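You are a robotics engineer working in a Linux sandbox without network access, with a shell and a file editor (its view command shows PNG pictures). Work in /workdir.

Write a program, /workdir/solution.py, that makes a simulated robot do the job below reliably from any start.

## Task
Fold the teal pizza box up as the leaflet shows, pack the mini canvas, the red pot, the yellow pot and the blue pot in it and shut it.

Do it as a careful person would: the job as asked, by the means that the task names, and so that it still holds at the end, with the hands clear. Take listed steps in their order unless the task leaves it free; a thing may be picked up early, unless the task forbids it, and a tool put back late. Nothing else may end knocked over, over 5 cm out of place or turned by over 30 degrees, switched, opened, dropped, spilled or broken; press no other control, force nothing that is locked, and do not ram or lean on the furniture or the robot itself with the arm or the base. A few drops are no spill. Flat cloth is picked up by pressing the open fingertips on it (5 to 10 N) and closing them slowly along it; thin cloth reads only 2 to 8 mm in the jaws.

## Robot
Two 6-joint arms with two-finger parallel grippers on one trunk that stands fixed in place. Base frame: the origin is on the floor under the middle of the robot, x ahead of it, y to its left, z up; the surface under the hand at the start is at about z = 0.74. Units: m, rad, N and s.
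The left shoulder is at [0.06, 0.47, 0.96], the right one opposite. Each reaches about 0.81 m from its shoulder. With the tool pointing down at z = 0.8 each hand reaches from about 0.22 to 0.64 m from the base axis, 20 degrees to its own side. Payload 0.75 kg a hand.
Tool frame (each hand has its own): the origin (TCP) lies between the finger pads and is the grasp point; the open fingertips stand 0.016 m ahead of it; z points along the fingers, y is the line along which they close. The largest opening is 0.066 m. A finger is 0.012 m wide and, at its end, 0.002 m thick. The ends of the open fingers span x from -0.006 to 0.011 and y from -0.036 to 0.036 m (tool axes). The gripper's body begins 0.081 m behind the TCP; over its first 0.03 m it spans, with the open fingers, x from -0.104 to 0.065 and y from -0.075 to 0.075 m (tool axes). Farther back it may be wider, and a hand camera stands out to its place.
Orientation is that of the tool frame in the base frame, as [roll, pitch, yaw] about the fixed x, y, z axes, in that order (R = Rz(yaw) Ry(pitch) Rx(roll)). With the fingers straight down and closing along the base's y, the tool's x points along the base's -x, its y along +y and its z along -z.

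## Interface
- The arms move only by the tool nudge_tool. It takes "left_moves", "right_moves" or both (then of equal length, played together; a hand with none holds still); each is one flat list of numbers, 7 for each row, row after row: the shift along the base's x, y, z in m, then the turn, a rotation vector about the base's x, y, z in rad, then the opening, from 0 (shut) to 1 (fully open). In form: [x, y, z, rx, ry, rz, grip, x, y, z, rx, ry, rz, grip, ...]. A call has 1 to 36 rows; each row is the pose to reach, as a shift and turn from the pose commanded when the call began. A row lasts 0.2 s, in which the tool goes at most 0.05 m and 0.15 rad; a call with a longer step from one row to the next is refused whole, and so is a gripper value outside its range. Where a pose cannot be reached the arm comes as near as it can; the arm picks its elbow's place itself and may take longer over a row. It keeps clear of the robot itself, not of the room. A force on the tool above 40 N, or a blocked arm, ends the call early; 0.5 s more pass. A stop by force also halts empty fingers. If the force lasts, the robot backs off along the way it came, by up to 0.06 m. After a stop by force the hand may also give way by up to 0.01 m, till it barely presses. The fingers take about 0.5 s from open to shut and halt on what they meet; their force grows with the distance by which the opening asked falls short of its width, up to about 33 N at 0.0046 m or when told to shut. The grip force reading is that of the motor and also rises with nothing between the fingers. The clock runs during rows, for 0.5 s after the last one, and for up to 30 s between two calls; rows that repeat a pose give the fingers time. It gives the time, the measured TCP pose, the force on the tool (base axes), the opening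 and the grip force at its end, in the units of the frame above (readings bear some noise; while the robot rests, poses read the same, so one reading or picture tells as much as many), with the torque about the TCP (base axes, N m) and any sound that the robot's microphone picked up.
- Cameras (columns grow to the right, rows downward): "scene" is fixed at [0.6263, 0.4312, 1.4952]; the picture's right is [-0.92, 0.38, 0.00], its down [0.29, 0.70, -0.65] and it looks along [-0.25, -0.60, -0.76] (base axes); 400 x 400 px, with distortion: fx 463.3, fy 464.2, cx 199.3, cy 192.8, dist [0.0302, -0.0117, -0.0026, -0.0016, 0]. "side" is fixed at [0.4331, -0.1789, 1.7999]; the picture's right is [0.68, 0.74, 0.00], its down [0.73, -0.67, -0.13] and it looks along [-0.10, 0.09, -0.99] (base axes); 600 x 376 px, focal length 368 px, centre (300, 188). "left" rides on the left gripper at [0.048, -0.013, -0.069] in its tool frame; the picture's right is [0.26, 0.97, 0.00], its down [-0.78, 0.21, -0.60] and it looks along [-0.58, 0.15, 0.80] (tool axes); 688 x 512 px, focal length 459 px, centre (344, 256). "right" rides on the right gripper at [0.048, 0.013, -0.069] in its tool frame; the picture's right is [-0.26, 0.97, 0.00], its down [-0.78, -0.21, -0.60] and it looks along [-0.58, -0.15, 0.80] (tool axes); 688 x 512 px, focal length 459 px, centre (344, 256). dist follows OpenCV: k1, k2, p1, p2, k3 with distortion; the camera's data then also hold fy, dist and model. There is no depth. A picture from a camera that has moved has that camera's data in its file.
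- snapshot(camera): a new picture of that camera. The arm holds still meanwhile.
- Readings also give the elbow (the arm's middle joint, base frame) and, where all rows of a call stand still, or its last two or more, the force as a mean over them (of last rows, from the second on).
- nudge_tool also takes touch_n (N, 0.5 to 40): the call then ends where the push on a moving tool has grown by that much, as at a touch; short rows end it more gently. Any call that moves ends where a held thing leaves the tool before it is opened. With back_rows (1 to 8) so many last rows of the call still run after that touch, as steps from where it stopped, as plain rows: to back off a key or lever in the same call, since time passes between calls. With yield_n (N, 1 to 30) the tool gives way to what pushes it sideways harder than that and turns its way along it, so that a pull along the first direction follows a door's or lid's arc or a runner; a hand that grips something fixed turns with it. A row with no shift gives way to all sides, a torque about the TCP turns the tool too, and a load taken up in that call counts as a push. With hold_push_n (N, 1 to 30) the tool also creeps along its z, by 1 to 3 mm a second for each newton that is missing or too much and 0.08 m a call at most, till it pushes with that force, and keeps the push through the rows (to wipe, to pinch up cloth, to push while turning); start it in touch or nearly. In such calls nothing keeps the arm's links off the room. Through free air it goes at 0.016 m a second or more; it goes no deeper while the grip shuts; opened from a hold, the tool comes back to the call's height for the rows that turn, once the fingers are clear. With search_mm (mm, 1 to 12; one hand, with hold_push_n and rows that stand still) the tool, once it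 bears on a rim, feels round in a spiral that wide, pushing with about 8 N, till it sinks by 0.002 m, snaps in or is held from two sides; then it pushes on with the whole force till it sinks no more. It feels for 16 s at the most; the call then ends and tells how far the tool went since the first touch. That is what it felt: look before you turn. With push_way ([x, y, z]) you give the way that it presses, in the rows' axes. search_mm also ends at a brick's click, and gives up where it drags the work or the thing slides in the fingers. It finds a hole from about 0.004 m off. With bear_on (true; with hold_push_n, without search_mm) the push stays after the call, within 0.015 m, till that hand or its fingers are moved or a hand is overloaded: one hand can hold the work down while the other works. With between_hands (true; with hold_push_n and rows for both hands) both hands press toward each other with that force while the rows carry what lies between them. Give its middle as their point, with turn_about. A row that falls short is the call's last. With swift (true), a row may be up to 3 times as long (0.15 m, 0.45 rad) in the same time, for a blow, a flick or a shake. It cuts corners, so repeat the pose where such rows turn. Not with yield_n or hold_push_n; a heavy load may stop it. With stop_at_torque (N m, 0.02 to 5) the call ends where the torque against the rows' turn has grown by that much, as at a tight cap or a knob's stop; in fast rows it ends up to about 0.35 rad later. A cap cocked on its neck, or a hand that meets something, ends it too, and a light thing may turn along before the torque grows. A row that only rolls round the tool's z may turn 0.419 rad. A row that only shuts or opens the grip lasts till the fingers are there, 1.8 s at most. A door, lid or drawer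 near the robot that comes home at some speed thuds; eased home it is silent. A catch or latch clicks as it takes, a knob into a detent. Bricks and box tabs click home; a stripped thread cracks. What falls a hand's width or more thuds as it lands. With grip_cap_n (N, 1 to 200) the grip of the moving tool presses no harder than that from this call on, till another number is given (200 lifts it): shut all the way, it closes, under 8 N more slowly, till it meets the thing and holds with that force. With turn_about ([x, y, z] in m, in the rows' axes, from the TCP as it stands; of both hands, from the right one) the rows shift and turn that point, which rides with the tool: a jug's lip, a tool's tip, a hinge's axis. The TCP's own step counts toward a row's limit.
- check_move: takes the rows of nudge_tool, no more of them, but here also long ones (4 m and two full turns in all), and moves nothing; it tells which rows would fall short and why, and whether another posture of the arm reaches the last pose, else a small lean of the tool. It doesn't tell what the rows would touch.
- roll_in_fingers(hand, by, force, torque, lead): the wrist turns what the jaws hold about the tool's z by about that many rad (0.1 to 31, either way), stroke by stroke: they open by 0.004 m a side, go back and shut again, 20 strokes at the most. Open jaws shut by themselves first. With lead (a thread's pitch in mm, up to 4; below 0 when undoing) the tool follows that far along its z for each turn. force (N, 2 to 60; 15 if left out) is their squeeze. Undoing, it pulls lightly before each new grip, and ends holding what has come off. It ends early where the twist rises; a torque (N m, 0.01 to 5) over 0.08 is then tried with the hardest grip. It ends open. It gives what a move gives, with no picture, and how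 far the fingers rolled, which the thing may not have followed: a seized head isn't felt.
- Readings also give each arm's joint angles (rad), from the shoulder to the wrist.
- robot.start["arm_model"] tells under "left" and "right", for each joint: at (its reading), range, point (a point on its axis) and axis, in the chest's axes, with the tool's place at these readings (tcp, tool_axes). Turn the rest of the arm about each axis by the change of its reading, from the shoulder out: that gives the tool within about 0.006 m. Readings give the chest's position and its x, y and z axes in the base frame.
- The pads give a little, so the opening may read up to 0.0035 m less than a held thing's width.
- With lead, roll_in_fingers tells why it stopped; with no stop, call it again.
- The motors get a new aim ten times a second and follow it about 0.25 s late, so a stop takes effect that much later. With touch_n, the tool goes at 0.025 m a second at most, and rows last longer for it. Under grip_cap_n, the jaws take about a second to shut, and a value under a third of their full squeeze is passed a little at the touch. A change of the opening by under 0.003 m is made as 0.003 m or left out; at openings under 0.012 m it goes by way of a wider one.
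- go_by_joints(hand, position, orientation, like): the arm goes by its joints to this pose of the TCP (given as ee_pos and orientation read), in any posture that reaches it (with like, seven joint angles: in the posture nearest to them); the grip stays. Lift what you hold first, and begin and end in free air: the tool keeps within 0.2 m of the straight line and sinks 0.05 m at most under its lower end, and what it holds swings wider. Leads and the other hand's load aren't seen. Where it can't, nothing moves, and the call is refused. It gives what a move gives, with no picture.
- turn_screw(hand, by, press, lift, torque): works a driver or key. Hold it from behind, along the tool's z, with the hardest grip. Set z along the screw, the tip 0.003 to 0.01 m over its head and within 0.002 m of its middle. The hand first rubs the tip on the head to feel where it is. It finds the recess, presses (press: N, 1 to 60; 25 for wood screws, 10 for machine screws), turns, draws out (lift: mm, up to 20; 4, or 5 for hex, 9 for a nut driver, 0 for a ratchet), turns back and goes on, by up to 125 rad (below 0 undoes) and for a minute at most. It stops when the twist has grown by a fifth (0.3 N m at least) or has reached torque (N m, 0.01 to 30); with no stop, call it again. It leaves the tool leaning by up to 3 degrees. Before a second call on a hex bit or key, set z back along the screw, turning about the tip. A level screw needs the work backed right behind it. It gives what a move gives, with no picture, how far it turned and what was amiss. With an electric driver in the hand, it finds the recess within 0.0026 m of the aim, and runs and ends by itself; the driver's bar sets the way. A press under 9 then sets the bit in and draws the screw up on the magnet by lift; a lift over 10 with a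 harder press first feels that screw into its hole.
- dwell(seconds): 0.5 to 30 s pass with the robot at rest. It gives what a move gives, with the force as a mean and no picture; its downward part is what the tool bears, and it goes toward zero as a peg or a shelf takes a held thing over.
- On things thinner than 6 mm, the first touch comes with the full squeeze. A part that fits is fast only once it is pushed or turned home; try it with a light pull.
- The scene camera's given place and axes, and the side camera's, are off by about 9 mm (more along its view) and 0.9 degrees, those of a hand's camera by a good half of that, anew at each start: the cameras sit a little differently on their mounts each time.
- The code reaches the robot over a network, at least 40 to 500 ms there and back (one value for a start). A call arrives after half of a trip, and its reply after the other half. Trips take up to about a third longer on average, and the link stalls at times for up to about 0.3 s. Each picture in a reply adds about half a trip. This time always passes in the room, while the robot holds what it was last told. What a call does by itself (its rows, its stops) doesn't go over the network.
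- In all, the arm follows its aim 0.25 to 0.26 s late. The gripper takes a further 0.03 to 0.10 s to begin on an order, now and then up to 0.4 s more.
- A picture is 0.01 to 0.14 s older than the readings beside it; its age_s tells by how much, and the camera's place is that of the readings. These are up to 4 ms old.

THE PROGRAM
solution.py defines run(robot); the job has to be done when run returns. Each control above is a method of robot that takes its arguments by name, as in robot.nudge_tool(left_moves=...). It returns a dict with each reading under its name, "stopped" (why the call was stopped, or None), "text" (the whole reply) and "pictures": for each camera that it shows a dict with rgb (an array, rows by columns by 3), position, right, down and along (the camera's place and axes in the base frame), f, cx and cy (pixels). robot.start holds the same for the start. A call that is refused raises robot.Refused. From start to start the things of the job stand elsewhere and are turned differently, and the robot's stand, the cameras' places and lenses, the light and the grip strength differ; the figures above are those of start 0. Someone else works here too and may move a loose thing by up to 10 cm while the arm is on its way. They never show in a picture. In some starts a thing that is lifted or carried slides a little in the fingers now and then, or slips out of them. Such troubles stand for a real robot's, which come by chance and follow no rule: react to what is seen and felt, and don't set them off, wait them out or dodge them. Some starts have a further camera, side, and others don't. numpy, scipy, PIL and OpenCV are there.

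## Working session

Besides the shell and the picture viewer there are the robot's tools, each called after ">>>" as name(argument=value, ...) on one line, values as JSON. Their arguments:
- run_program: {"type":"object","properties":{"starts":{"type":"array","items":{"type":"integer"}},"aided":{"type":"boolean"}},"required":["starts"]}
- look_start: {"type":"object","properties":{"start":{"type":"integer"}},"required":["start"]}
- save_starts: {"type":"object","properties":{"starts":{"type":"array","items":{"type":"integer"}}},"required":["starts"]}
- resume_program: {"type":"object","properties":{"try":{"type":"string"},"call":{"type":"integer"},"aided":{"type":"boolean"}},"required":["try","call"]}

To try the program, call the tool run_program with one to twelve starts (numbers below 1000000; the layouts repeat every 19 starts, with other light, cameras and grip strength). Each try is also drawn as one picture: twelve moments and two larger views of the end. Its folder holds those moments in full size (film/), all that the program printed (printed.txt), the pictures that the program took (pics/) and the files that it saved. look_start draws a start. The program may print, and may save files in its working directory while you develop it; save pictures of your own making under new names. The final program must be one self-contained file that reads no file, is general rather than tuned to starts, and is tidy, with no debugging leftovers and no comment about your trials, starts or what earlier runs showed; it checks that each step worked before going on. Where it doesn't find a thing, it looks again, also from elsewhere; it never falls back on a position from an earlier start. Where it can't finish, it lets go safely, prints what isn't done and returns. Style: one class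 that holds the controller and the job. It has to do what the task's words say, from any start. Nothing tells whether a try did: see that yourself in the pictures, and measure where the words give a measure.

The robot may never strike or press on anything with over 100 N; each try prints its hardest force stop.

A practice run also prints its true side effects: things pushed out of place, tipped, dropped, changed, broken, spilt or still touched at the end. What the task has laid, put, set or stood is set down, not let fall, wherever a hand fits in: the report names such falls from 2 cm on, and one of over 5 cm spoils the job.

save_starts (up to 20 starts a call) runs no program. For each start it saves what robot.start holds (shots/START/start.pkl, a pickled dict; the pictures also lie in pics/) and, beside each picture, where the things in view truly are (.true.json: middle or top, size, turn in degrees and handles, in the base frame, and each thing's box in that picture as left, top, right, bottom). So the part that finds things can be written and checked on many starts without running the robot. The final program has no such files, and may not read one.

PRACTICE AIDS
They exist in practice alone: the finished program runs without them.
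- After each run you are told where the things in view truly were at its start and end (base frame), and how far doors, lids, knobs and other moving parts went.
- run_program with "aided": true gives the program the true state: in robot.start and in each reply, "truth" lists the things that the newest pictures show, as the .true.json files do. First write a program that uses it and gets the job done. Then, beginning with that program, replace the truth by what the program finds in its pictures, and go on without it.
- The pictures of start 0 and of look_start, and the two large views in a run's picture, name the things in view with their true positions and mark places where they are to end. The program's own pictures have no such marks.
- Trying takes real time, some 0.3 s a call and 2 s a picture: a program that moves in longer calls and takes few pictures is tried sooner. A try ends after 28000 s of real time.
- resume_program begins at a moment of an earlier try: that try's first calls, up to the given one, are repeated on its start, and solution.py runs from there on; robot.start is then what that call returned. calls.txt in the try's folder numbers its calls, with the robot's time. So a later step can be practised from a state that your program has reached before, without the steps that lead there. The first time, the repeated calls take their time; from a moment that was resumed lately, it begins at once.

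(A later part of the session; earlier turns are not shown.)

View /workdir/v/a.png

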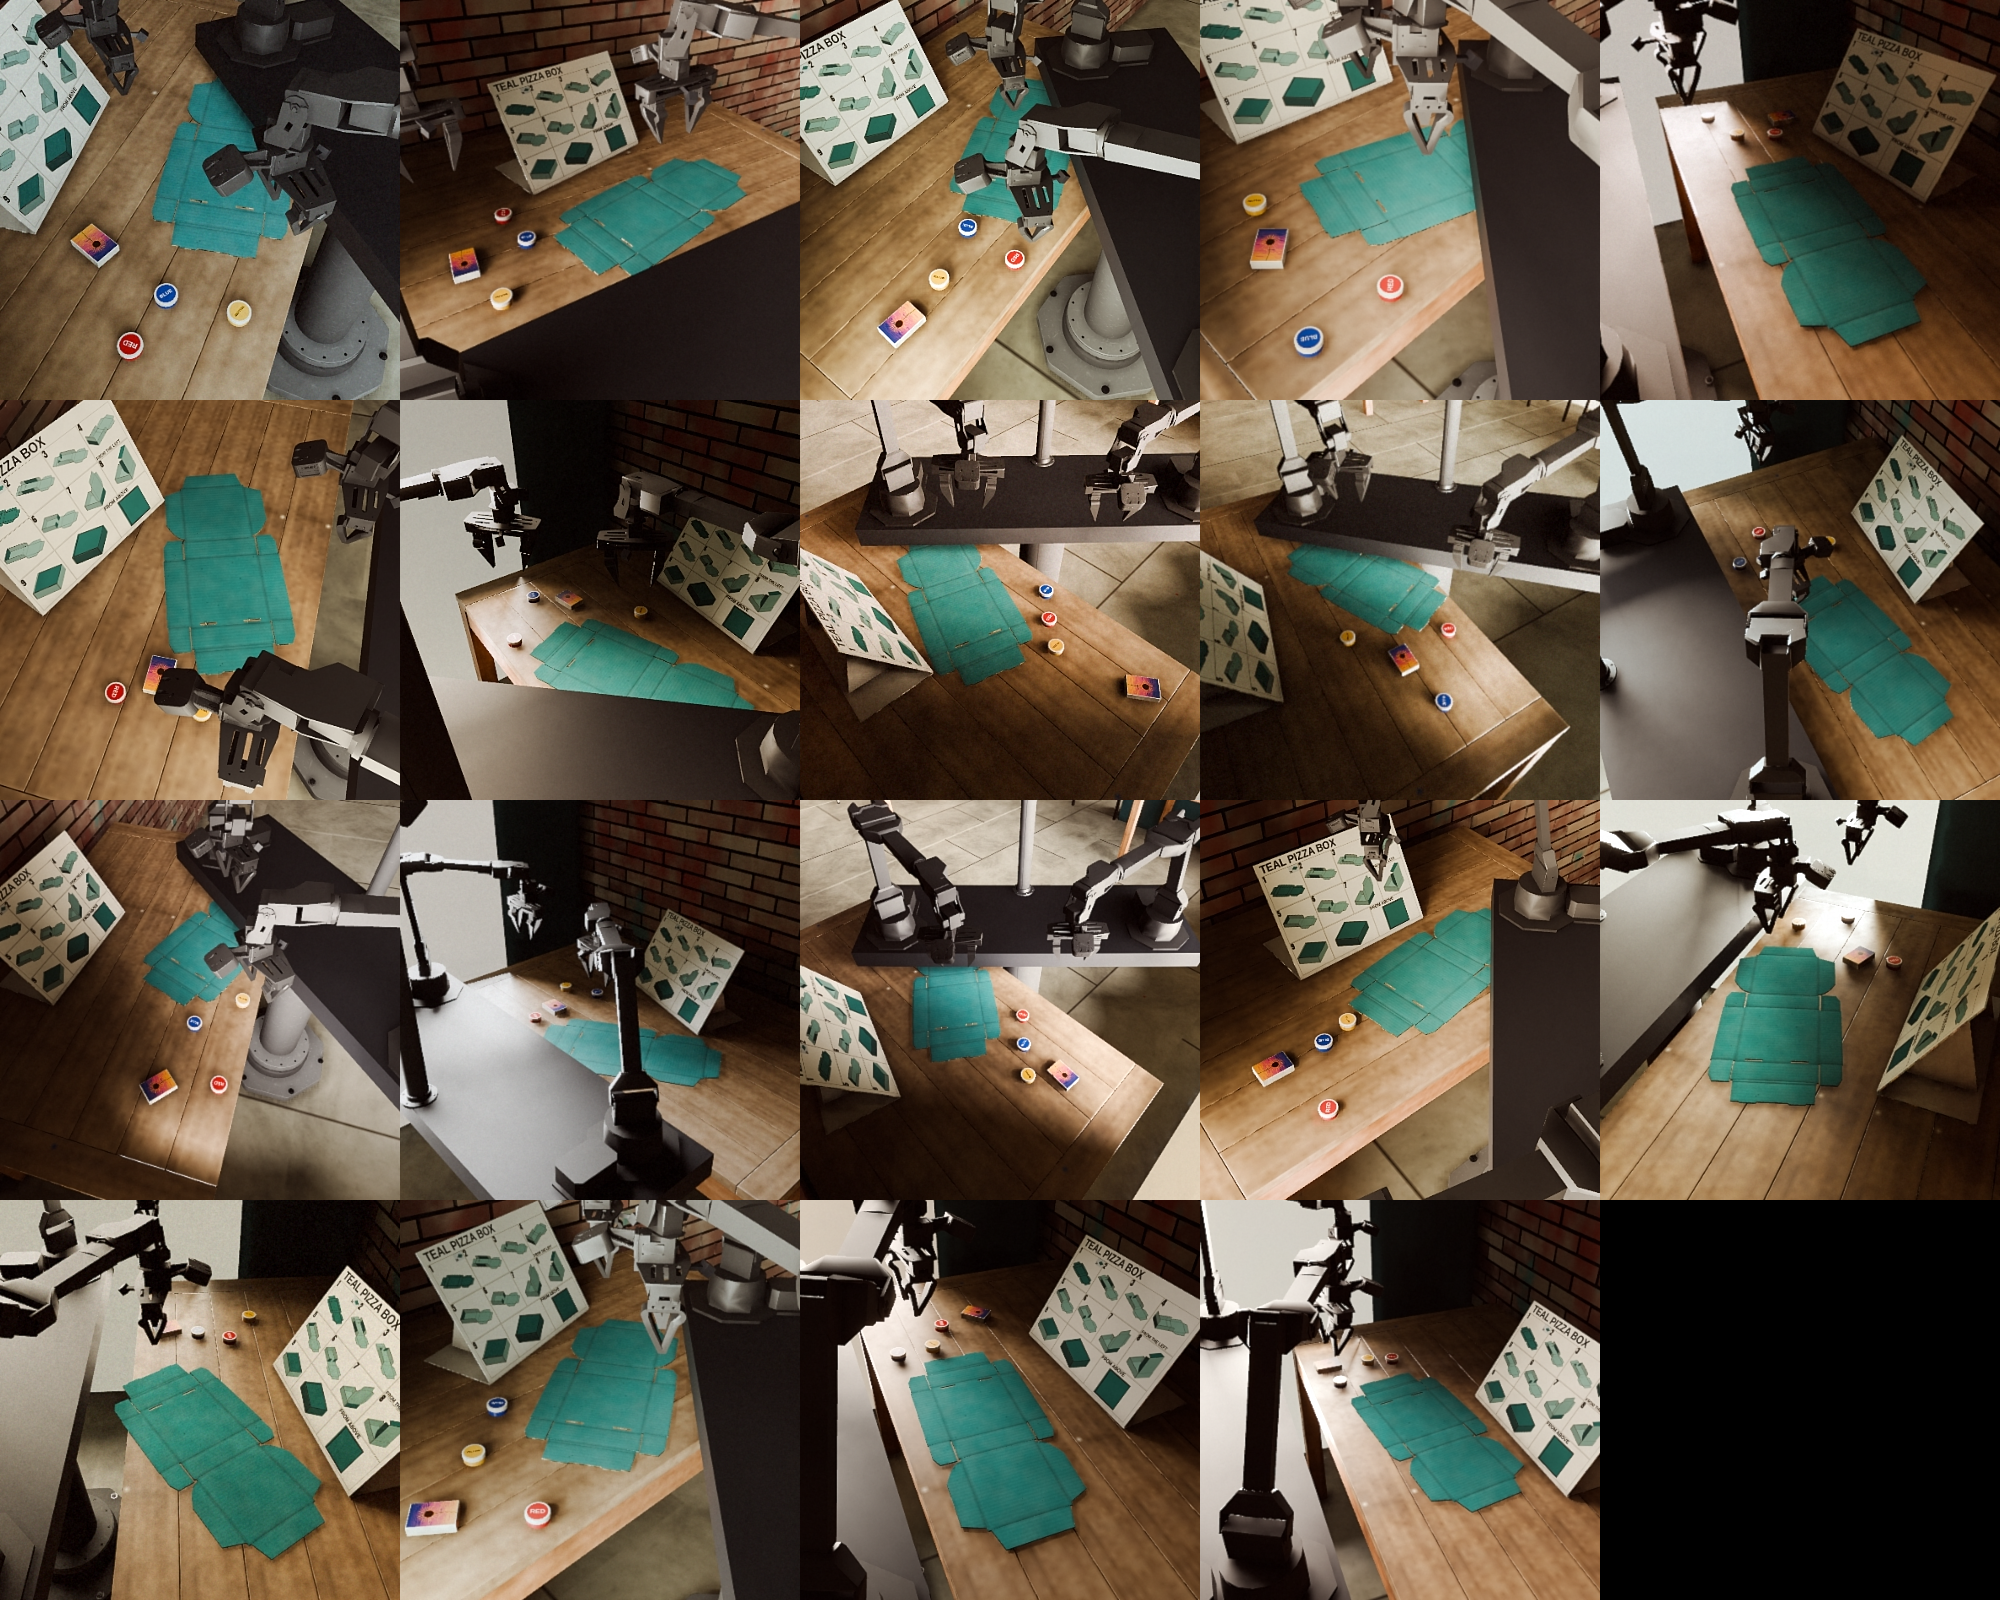

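```bash
cd /workdir; python3 -c "
import pickle,json,glob,cv2,numpy as np
ims=[]
P={}
for s in range(19):
    d=pickle.load(open(f'shots/{s}/start.pkl','rb'))
    ims.append(d['pictures']['side']['rgb'])
    print(s,d['pictures']['side']['position'],d['pictures']['side']['f'],d['pictures']['scene']['position'],d['pictures']['scene']['f'])
    for f in glob.glob(f'shots/{s}/pics/*.true.json'):
        for t in json.load(open(f))['things']:
            if 'moves' in t: P.setdefault(t['name'],[]).append((s,t))
ims.append(ims[0]*0)
cv2.imwrite('v/a.png',np.vstack([np.hstack([cv2.resize(i,(500,313),interpolation=cv2.INTER_AREA) for i in ims[r*4:r*4+4]]) for r in range(5)])[...,::-1])
B={}
for s in range(19):
    for f in glob.glob(f'shots/{s}/pics/*.true.json'):
        for t in json.load(open(f))['things']:
            if t['name']=='teal pizza box': B[s]=t
for k,v in P.items():
    A=[]
    for s,t in v:
        b=B[s]; a=np.radians(b['yaw']); R=np.array([[np.cos(a),np.sin(a)],[-np.sin(a),np.cos(a)]])
        c=np.array(b['centre'][:2])
        h=t.get('handles',[t['centre']])[0]
        A.append(np.r_[R@(np.array(t['centre'][:2])-c),R@(np.array(t['pivot'][:2])-c),R@(np.array(h[:2])-c),R@np.array(t['axis'][:2])/1000,t['now']/1000])
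    A=np.array(A)*1000
    print(k,len(v),A.mean(0).round(1),A[:,-1].max(),v[0][1]['shut_open'])
"
```

```text
0 [ 0.4331 -0.1789  1.7999] 368.2 [0.6263 0.4312 1.4952] 463.3
1 [ 0.2633 -0.8476  1.196 ] 447.3 [-0.2177  0.4143  1.3656] 394.9
2 [ 0.0371 -0.9901  1.1486] 433.4 [0.4905 0.6583 1.5738] 457.8
3 [0.3607 0.1741 1.8248] 306.9 [0.3077 0.663  1.4506] 550.7
4 [-0.1419 -2.0251  1.5712] 516.5 [ 0.1944 -0.813   1.352 ] 429.1
5 [-0.2691 -0.4529  1.2002] 516.5 [0.3881 0.5467 1.6585] 470.3
6 [ 0.0643 -0.8626  1.2677] 407.7 [-0.3572 -0.1567  1.4777] 390.4
7 [-0.4231 -0.375   1.2743] 515.0 [ 1.0405 -0.1699  1.5651] 361.5
8 [0.0845 0.0332 1.7972] 483.7 [0.9886 0.145  1.524 ] 336.1
9 [0.8037 0.7514 1.1449] 496.6 [-0.0388 -0.776   1.9077] 508.8
10 [ 0.0891 -0.9476  1.2574] 516.5 [0.6987 0.5206 1.5932] 358.2
11 [-0.3034 -0.4837  1.2641] 516.5 [-0.5991 -1.0858  1.7049] 550.7
12 [0.4583 0.1402 1.7801] 317.4 [ 0.9781 -0.0967  1.5902] 320.8
13 [-0.2066 -1.3515  1.1496] 516.5 [0.2864 0.7925 1.7047] 550.7
14 [0.1989 0.0729 1.7972] 467.5 [ 0.7384 -0.97    1.5403] 550.7
15 [ 0.1835 -1.6392  1.3391] 516.5 [ 0.4055 -0.7662  1.4865] 425.4
16 [-0.0038 -0.9947  1.0804] 480.5 [0.3312 0.7339 1.4146] 541.4
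17 [-0.3758 -1.3139  1.5587] 516.5 [ 0.1526 -0.7119  1.4014] 419.3
18 [ 0.0592 -1.5989  1.1512] 516.5 [ 0.0658 -1.0331  1.5442] 507.4
teal pizza box left side 72 [-1.122e+02  2.000e-01 -8.650e+01  1.000e-01 -1.122e+02  2.000e-01
  0.000e+00  1.000e+00  0.000e+00] 0.0 [90.0, 0.0]
teal pizza box inner wall 68 [ 1.000e-01 -1.746e+02  1.000e-01 -1.494e+02 -1.000e-01 -1.916e+02
 -1.000e+00  0.000e+00  0.000e+00] 0.0 [90.0, 0.0]
teal pizza box right front ear 64 [ 111.9 -117.5  112.7  -88.3  107.7 -140.1   -1.     0.     0. ] -0.0 [90.0, 0.0]
teal pizza box left front ear 60 [-112.  -117.5 -112.8  -88.2 -101.8 -140.    -1.    -0.     0. ] -0.0 [90.0, 0.0]
teal pizza box left back ear 56 [-112.1  116.8 -112.7   88.3 -101.7  138.7    1.    -0.     0. ] 0.0 [90.0, 0.0]
teal pizza box wall top 72 [ 0.000e+00 -1.461e+02  1.000e-01 -1.425e+02  0.000e+00 -1.461e+02
 -1.000e+00  0.000e+00  0.000e+00] -0.0 [90.0, 0.0]
teal pizza box front wall 76 [  -0.  -117.3   -0.   -91.4   -0.  -117.3   -1.     0.     0. ] -0.0 [90.0, 0.0]
teal pizza box back wall 76 [ 1.000e-01  1.172e+02  0.000e+00  9.170e+01  1.000e-01  1.172e+02
  1.000e+00 -0.000e+00  0.000e+00] -0.0 [90.0, 0.0]
teal pizza box left lid wing 12 [-101.7  232.9  -81.6  229.6 -116.5  244.7    0.     1.     0. ] 0.0 [90.0, 0.0]
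teal pizza box right side 72 [ 1.122e+02 -1.000e-01  8.650e+01  0.000e+00  1.122e+02 -1.000e-01
 -0.000e+00 -1.000e+00  0.000e+00] 0.0 [90.0, 0.0]
teal pizza box right back ear 56 [111.9 116.9 112.5  88.3 107.6 139.    1.   -0.    0. ] 0.0 [90.0, 0.0]
teal pizza box lid 32 [  0.9 229.3   0.5 142.8   0.9 229.3   1.   -0.    0. ] 0.0 [90.0, 0.0]
teal pizza box right lid wing 28 [102.5 232.5  82.3 229.2 117.5 244.2  -0.   -1.    0. ] 0.0 [90.0, 0.0]
teal pizza box lid flap 4 [  0.8 337.1   0.9 315.9   1.2 350.7   1.   -0.    0. ] 0.0 [90.0, 0.0]
```

View /workdir/v/a.png

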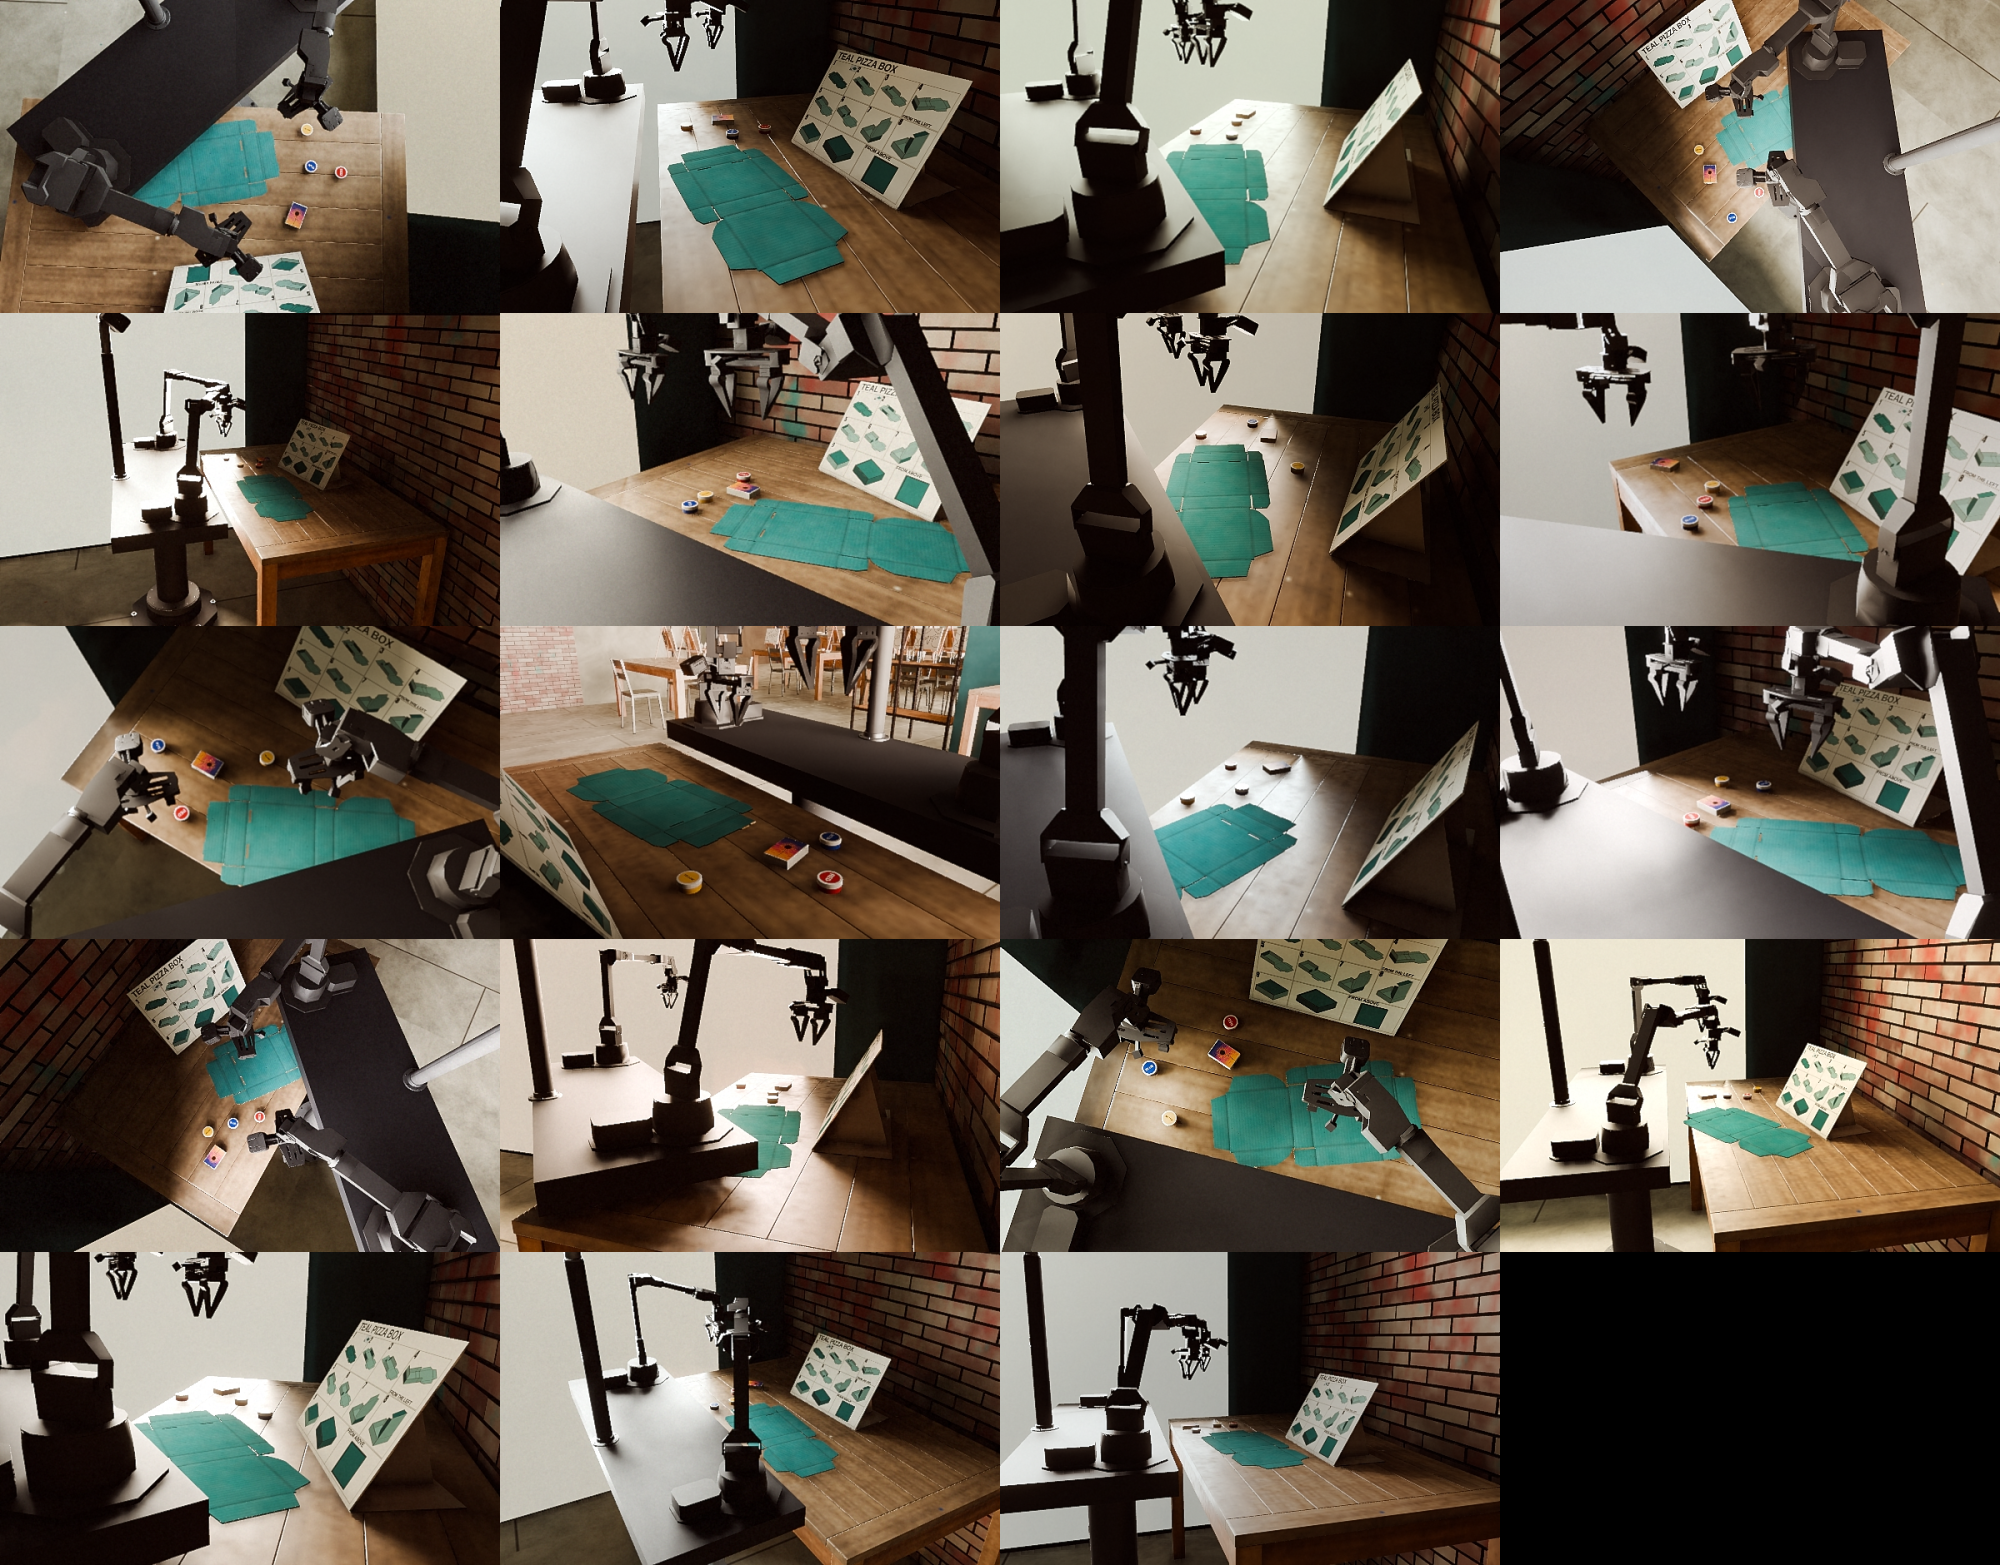

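```bash
cd /workdir; python3 -c "
import pickle,json,glob,cv2,numpy as np
ims=[]
for s in range(19):
    d=pickle.load(open(f'shots/{s}/start.pkl','rb'))
    ims.append(d['pictures']['right']['rgb'])
ims.append(ims[0]*0)
cv2.imwrite('v/a.png',np.vstack([np.hstack([cv2.resize(i,(400,298),interpolation=cv2.INTER_AREA) for i in ims[r*5:r*5+5]]) for r in range(4)])[...,::-1])
"; cat shots/1/pics/000_side.true.json | head -c 600
```

```text
{"time_s": 0.0, "things": [{"name": "teal pizza box", "centre": [0.4, -0.052, 0.741], "size": [0.173, 0.183, 0.003], "yaw": -169.0, "tilt": 0, "foot_top_z": [0.74, 0.743], "box": [227, 190, 338, 248]}, {"name": "mini canvas", "centre": [0.441, 0.362, 0.749], "size": [0.052, 0.076, 0.018], "yaw": 84.0, "tilt": 0, "foot_top_z": [0.74, 0.758], "box": [254, 138, 281, 151]}, {"name": "teal pizza box inside", "top": [0.4, -0.054, 0.743], "size": [0.146, 0.146], "yaw": -169.0}, {"name": "red pot", "centre": [0.559, 0.237, 0.75], "size": [0.041, 0.041, 0.02], "yaw": 165.0, "tilt": 0, "foot_top_z": [0.
```

View /workdir/v/a.png

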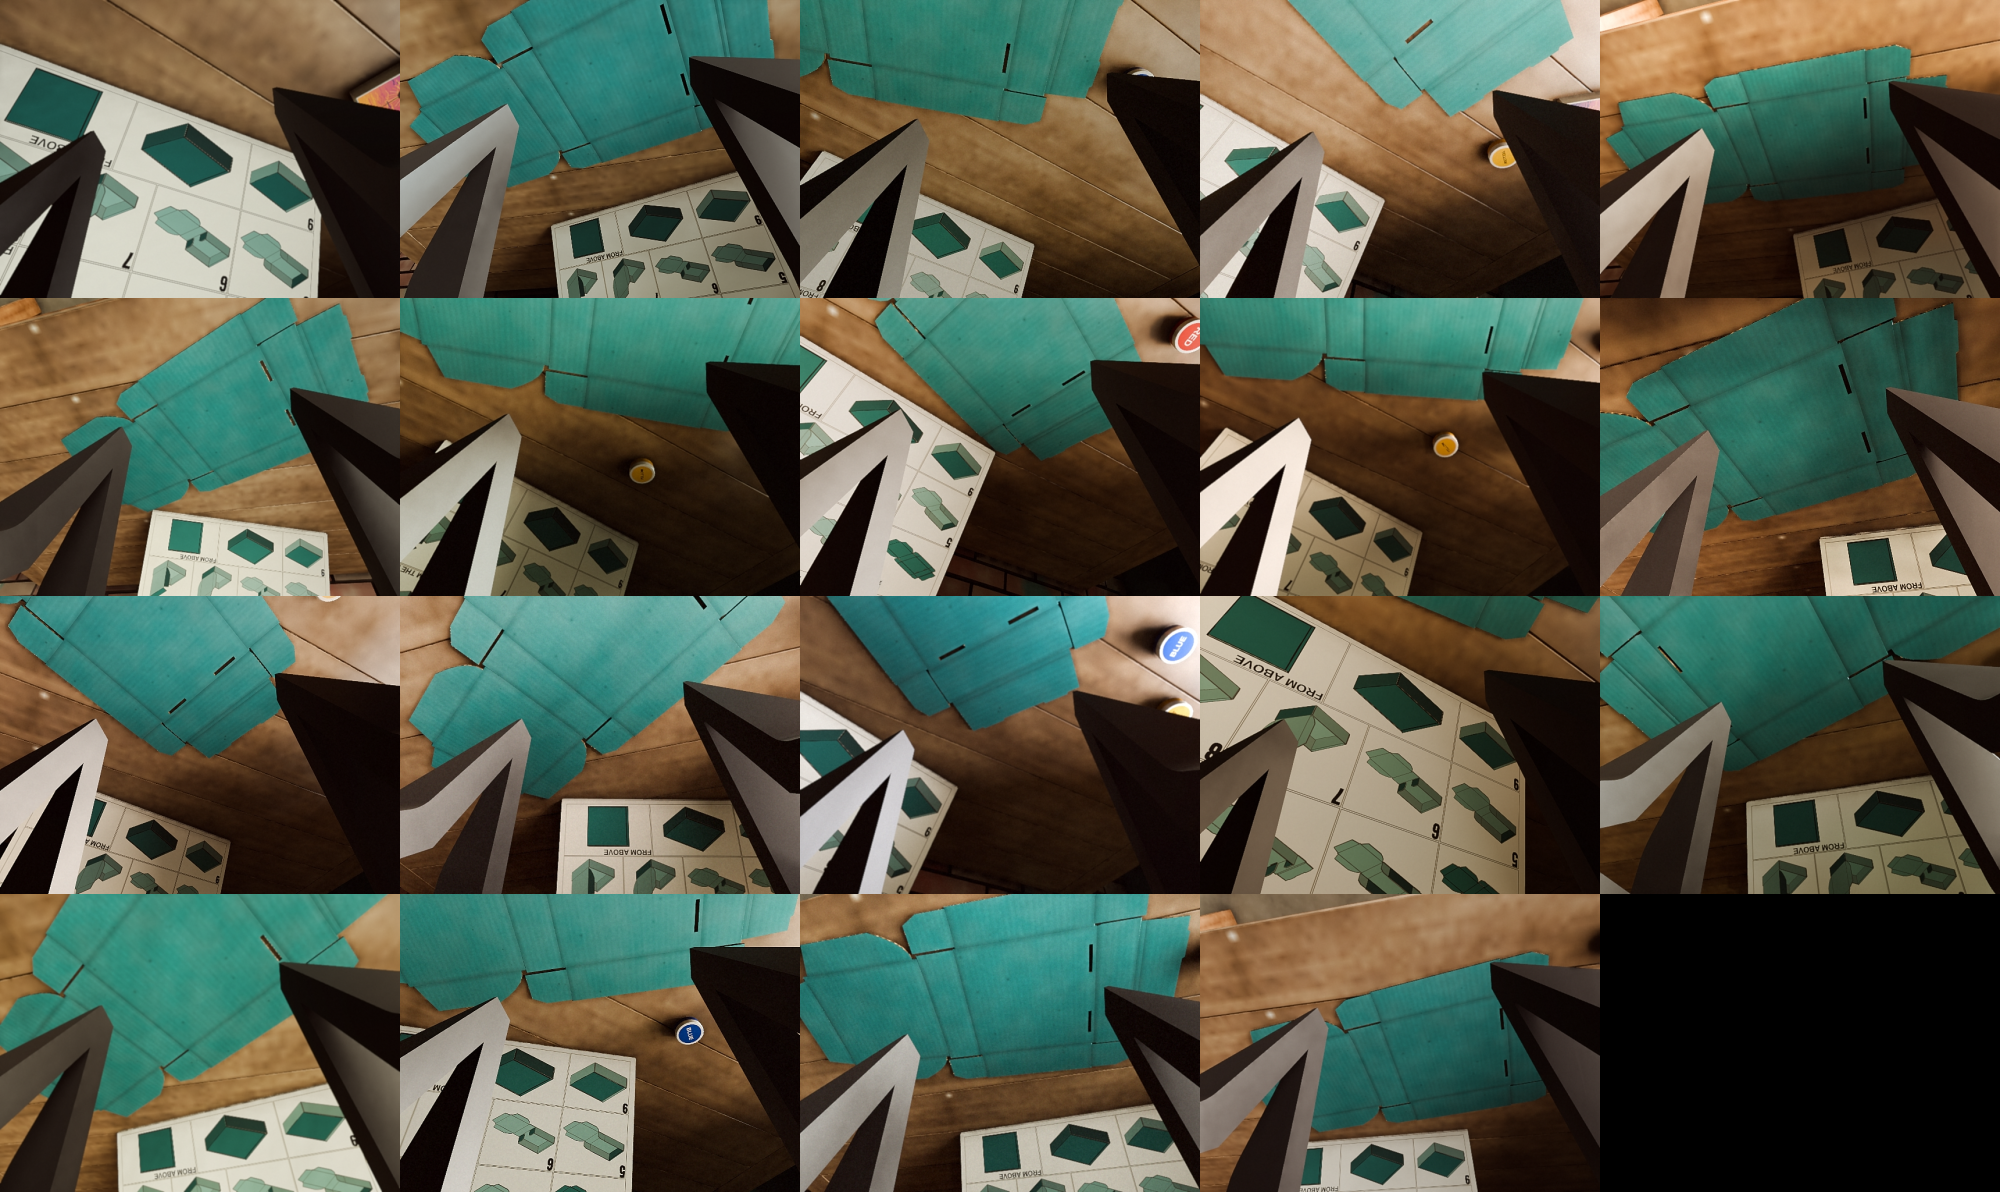

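```bash
cd /workdir; cat > solution.py <<'EOF'
import numpy as np, pickle, time, os
from scipy.spatial.transform import Rotation as Rot
def run(robot):
    print(os.getcwd(), [a for a in dir(robot) if not a.startswith('_')])
    s=robot.start
    cmd={h:[np.array(s[h+'_ee_pos']),Rot.from_euler('xyz',s[h+'_orientation'])] for h in('left','right')}
    log=[]
    def go(h,p,R,g=1.0,**kw):
        p0,R0=cmd[h]; d=np.array(p)-p0; rv=(R*R0.inv()).as_rotvec()
        n=int(max(np.linalg.norm(d)/0.03,np.linalg.norm(rv)/0.12))+1
        rows=[]
        for i in list(range(1,n+1))+[n]: rows+=list(d*i/n)+list(rv*i/n)+[g]
        r=robot.nudge_tool(**{h+'_moves':[float(x) for x in rows]},**kw)
        cmd[h]=[np.array(p),R]
        print(r['text']); print(list(r), list(r.get('pictures',{})), 'err',np.array(r[h+'_ee_pos'])-p,(Rot.from_euler('xyz',r[h+'_orientation'])*R.inv()).as_rotvec())
        log.append(r)
        return r
    D=Rot.from_euler('xyz',[np.pi,0,np.pi])
    def snap(c):
        r=robot.snapshot(camera=c); log.append(r); print(r['text']); return r
    go('right',[0.45,-0.1,1.05],Rot.from_euler('y',-0.1)*D); snap('right')
    go('right',[0.52,-0.1,1.05],Rot.from_euler('y',-0.25)*D); snap('right')
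    go('right',[0.52,-0.1,1.0],Rot.from_euler('y',-0.45)*D); snap('right')
    go('right',[0.42,-0.05,1.0],Rot.from_euler('y',0.3)*D); snap('right')
    go('right',[0.42,-0.05,0.92],Rot.from_euler('y',0.3)*D); snap('right')
    go('right',[0.45,-0.3,0.92],Rot.from_euler('y',0.3)*D); snap('right')
    go('right',[0.45,-0.3,0.92],Rot.from_euler('y',0.3)*D,0.0); snap('right')
    print(robot.check_move(right_moves=[0,0,-0.1,0,0,0,1, -0.3,0,-0.1,0,0,0,1, 0.5,0,0,0,0,0,1]))
    pickle.dump(log,open('log.pkl','wb'))
EOF
```

```text
(no output)
```

>>> run_program(starts=[1], aided=true)

```text
start 1: the program ran to its end; ended at 13 s after 15 calls; force stops 0; side effects: none; picture: runs/002_start1/film.png
truly, at the start (base frame, m): teal pizza box middle [0.4, -0.052, 0.741], turned -169.0 degrees; mini canvas middle [0.441, 0.362, 0.749], turned 84.0 degrees; teal pizza box inside top [0.4, -0.054, 0.743], turned -169.0 degrees; red pot middle [0.559, 0.237, 0.75], turned 165.0 degrees; yellow pot middle [0.314, 0.322, 0.75], turned -98.0 degrees; blue pot middle [0.449, 0.219, 0.75], turned -108.0 degrees; teal pizza box right side middle [0.29, -0.075, 0.741], turned to 0.0 degrees (shut 90.0, open 0.0); teal pizza box right front ear middle [0.267, 0.04, 0.741], turned to -0.0 degrees (shut 90.0, open 0.0); teal pizza box front wall middle [0.376, 0.062, 0.741], turned to -0.0 degrees (shut 90.0, open 0.0); teal pizza box wall top middle [0.371, 0.091, 0.741], turned to -0.0 degrees (shut 90.0, open 0.0); teal pizza box right back ear middle [0.313, -0.189, 0.741], turned to 0.0 degrees (shut 90.0, open 0.0); teal pizza box inner wall middle [0.365, 0.119, 0.741], turned to 0.0 degrees (shut 90.0, open 0.0); teal pizza box back wall middle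 [0.423, -0.167, 0.741], turned to -0.0 degrees (shut 90.0, open 0.0); teal pizza box left side middle [0.51, -0.03, 0.741], turned to 0.0 degrees (shut 90.0, open 0.0); teal pizza box left front ear middle [0.486, 0.085, 0.741], turned to -0.0 degrees (shut 90.0, open 0.0); teal pizza box left back ear middle [0.533, -0.145, 0.741], turned to 0.0 degrees (shut 90.0, open 0.0)
truly, at the end (base frame, m): teal pizza box middle [0.4, -0.052, 0.741], turned -169.0 degrees; mini canvas middle [0.441, 0.362, 0.749], turned 84.0 degrees; teal pizza box inside top [0.4, -0.054, 0.743], turned -169.0 degrees; red pot middle [0.559, 0.237, 0.75], turned 165.0 degrees; yellow pot middle [0.314, 0.322, 0.75], turned -98.0 degrees; blue pot middle [0.449, 0.219, 0.75], turned -108.0 degrees; teal pizza box lid middle [0.445, -0.277, 0.741], turned to 0.0 degrees (shut 90.0, open 0.0); teal pizza box lid flap middle [0.467, -0.382, 0.741], turned to 0.0 degrees (shut 90.0, open 0.0); teal pizza box right lid wing middle [0.346, -0.301, 0.741], turned to 0.0 degrees (shut 90.0, open 0.0); teal pizza box left lid wing middle [0.546, -0.26, 0.741], turned to 0.0 degrees (shut 90.0, open 0.0); teal pizza box back wall middle [0.423, -0.167, 0.741], turned to -0.0 degrees (shut 90.0, open 0.0); teal pizza box right back ear middle [0.313, -0.189, 0.741], turned to 0.0 degrees (shut 90.0, open 0.0); teal pizza box left back ear middle [0.533, -0.145, 0.741], turned to 0.0 degrees (shut 90.0, open 0.0); teal pizza box right side middle [0.29, -0.075, 0.741], turned to 0.0 degrees (shut 90.0, open 0.0); teal pizza box left side middle [0.51, -0.03, 0.741], turned to 0.0 degrees (shut 90.0, open 0.0); teal pizza box inner wall middle [0.365, 0.119, 0.741], turned to 0.0 degrees (shut 90.0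, open 0.0)
truly, parts that move: teal pizza box right side turns from 90 (shut) to 0 (open) degrees: 0 at the start, 0 to 0 on the way, 0 at the end; teal pizza box right front ear turns from 90 (shut) to 0 (open) degrees: -0 at the start, -0 to -0 on the way, -0 at the end; teal pizza box front wall turns from 90 (shut) to 0 (open) degrees: -0 at the start, -0 to -0 on the way, -0 at the end; teal pizza box wall top turns from 90 (shut) to 0 (open) degrees: -0 at the start, -0 to -0 on the way, -0 at the end; teal pizza box right back ear turns from 90 (shut) to 0 (open) degrees: 0 at the start, 0 to 0 on the way, 0 at the end; teal pizza box inner wall turns from 90 (shut) to 0 (open) degrees: 0 at the start, 0 to 0 on the way, 0 at the end; teal pizza box back wall turns from 90 (shut) to 0 (open) degrees: -0 at the start, -0 to -0 on the way, -0 at the end; teal pizza box left side turns from 90 (shut) to 0 (open) degrees: 0 at the start, 0 to 0 on the way, 0 at the end
237, 0.75], 'size': [0.041, 0.041, 0.02], 'yaw': 165.0, 'tilt': 0, 'foot_top_z': [0.74, 0.76]}, {'name': 'yellow pot', 'centre': [0.314, 0.322, 0.75], 'size': [0.041, 0.041, 0.02], 'yaw': -98.0, 'tilt': 0, 'foot_top_z': [0.74, 0.76]}, {'name': 'blue pot', 'centre': [0.449, 0.219, 0.75], 'size': [0.041, 0.041, 0.02], 'yaw': -108.0, 'tilt': 0, 'foot_top_z': [0.74, 0.76]}, {'name': 'teal pizza box lid', 'centre': [0.445, -0.277, 0.741], 'moves': 'turns', 'axis': [-0.98, -0.2, 0.0], 'pivot': [0.428, -0.192, 0.741], 'now': 0.0, 'shut_open': [90.0, 0.0]}, {'name': 'teal pizza box lid flap', 'centre': [0.467, -0.382, 0.741], 'handles': [[0.469, -0.396, 0.741]], 'moves': 'turns', 'axis': [-0.98, -0.2, 0.0], 'pivot': [0.462, -0.362, 0.741], 'now': 0.0, 'shut_open': [90.0, 0.0]}, {'name': 'teal pizza box right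 lid wing', 'centre': [0.346, -0.301, 0.741], 'handles': [[0.334, -0.315, 0.741]], 'moves': 'turns', 'axis': [-0.2, 0.98, 0.0], 'pivot': [0.365, -0.294, 0.741], 'now': 0.0, 'shut_open': [90.0, 0.0]}, {'name': 'teal pizza box left lid wing', 'centre': [0.546, -0.26, 0.741], 'handles': [[0.563, -0.269, 0.741]], 'moves': 'turns', 'axis': [0.2, -0.98, 0.0], 'pivot': [0.526, -0.261, 0.741], 'now': 0.0, 'shut_open': [90.0, 0.0]}, {'name': 'teal pizza box back wall', 'centre': [0.423, -0.167, 0.741], 'moves': 'turns', 'axis': [-0.98, -0.2, 0.0], 'pivot': [0.418, -0.142, 0.741], 'now': -0.0, 'shut_open': [90.0, 0.0]}, {'name': 'teal pizza box right back ear', 'centre': [0.313, -0.189, 0.741], 'handles': [[0.322, -0.21, 0.741]], 'moves': 'turns', 'axis': [-0.98, -0.2, 0.0], 'pivot': [0.307, -0.161, 0.741], 'now': 0.0, 'shut_open': [90.0, 0.0]}, {'name': 'teal pizza box left back ear', 'centre': [0.533, -0.145, 0.741], 'handles': [[0.527, -0.168, 0.741]], 'moves': 'turns', 'axis': [-0.98, -0.2, 0.0], 'pivot': [0.528, -0.116, 0.741], 'now': 0.0, 'shut_open': [90.0, 0.0]}, {'name': 'teal pizza box right side', 'centre': [0.29, -0.075, 0.741], 'moves': 'turns', 'axis': [-0.2, 0.98, 0.0], 'pivot': [0.315, -0.07, 0.741], 'now': 0.0, 'shut_open': [90.0, 0.0]}, {'name': 'teal pizza box left side', 'centre': [0.51, -0.03, 0.741], 'moves': 'turns', 'axis': [0.2, -0.98, 0.0], 'pivot': [0.484, -0.035, 0.741], 'now': 0.0, 'shut_open': [90.0, 0.0]}, {'name': 'teal pizza box inner wall', 'centre': [0.365, 0.119, 0.741], 'handles': [[0.362, 0.135, 0.741]], 'moves': 'turns', 'axis': [0.98, 0.2, 0.0], 'pivot': [0.37, 0.094, 0.741], 'now': 0.0, 'shut_open': [90.0, 0.0]}], 'pictures': {}}
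```

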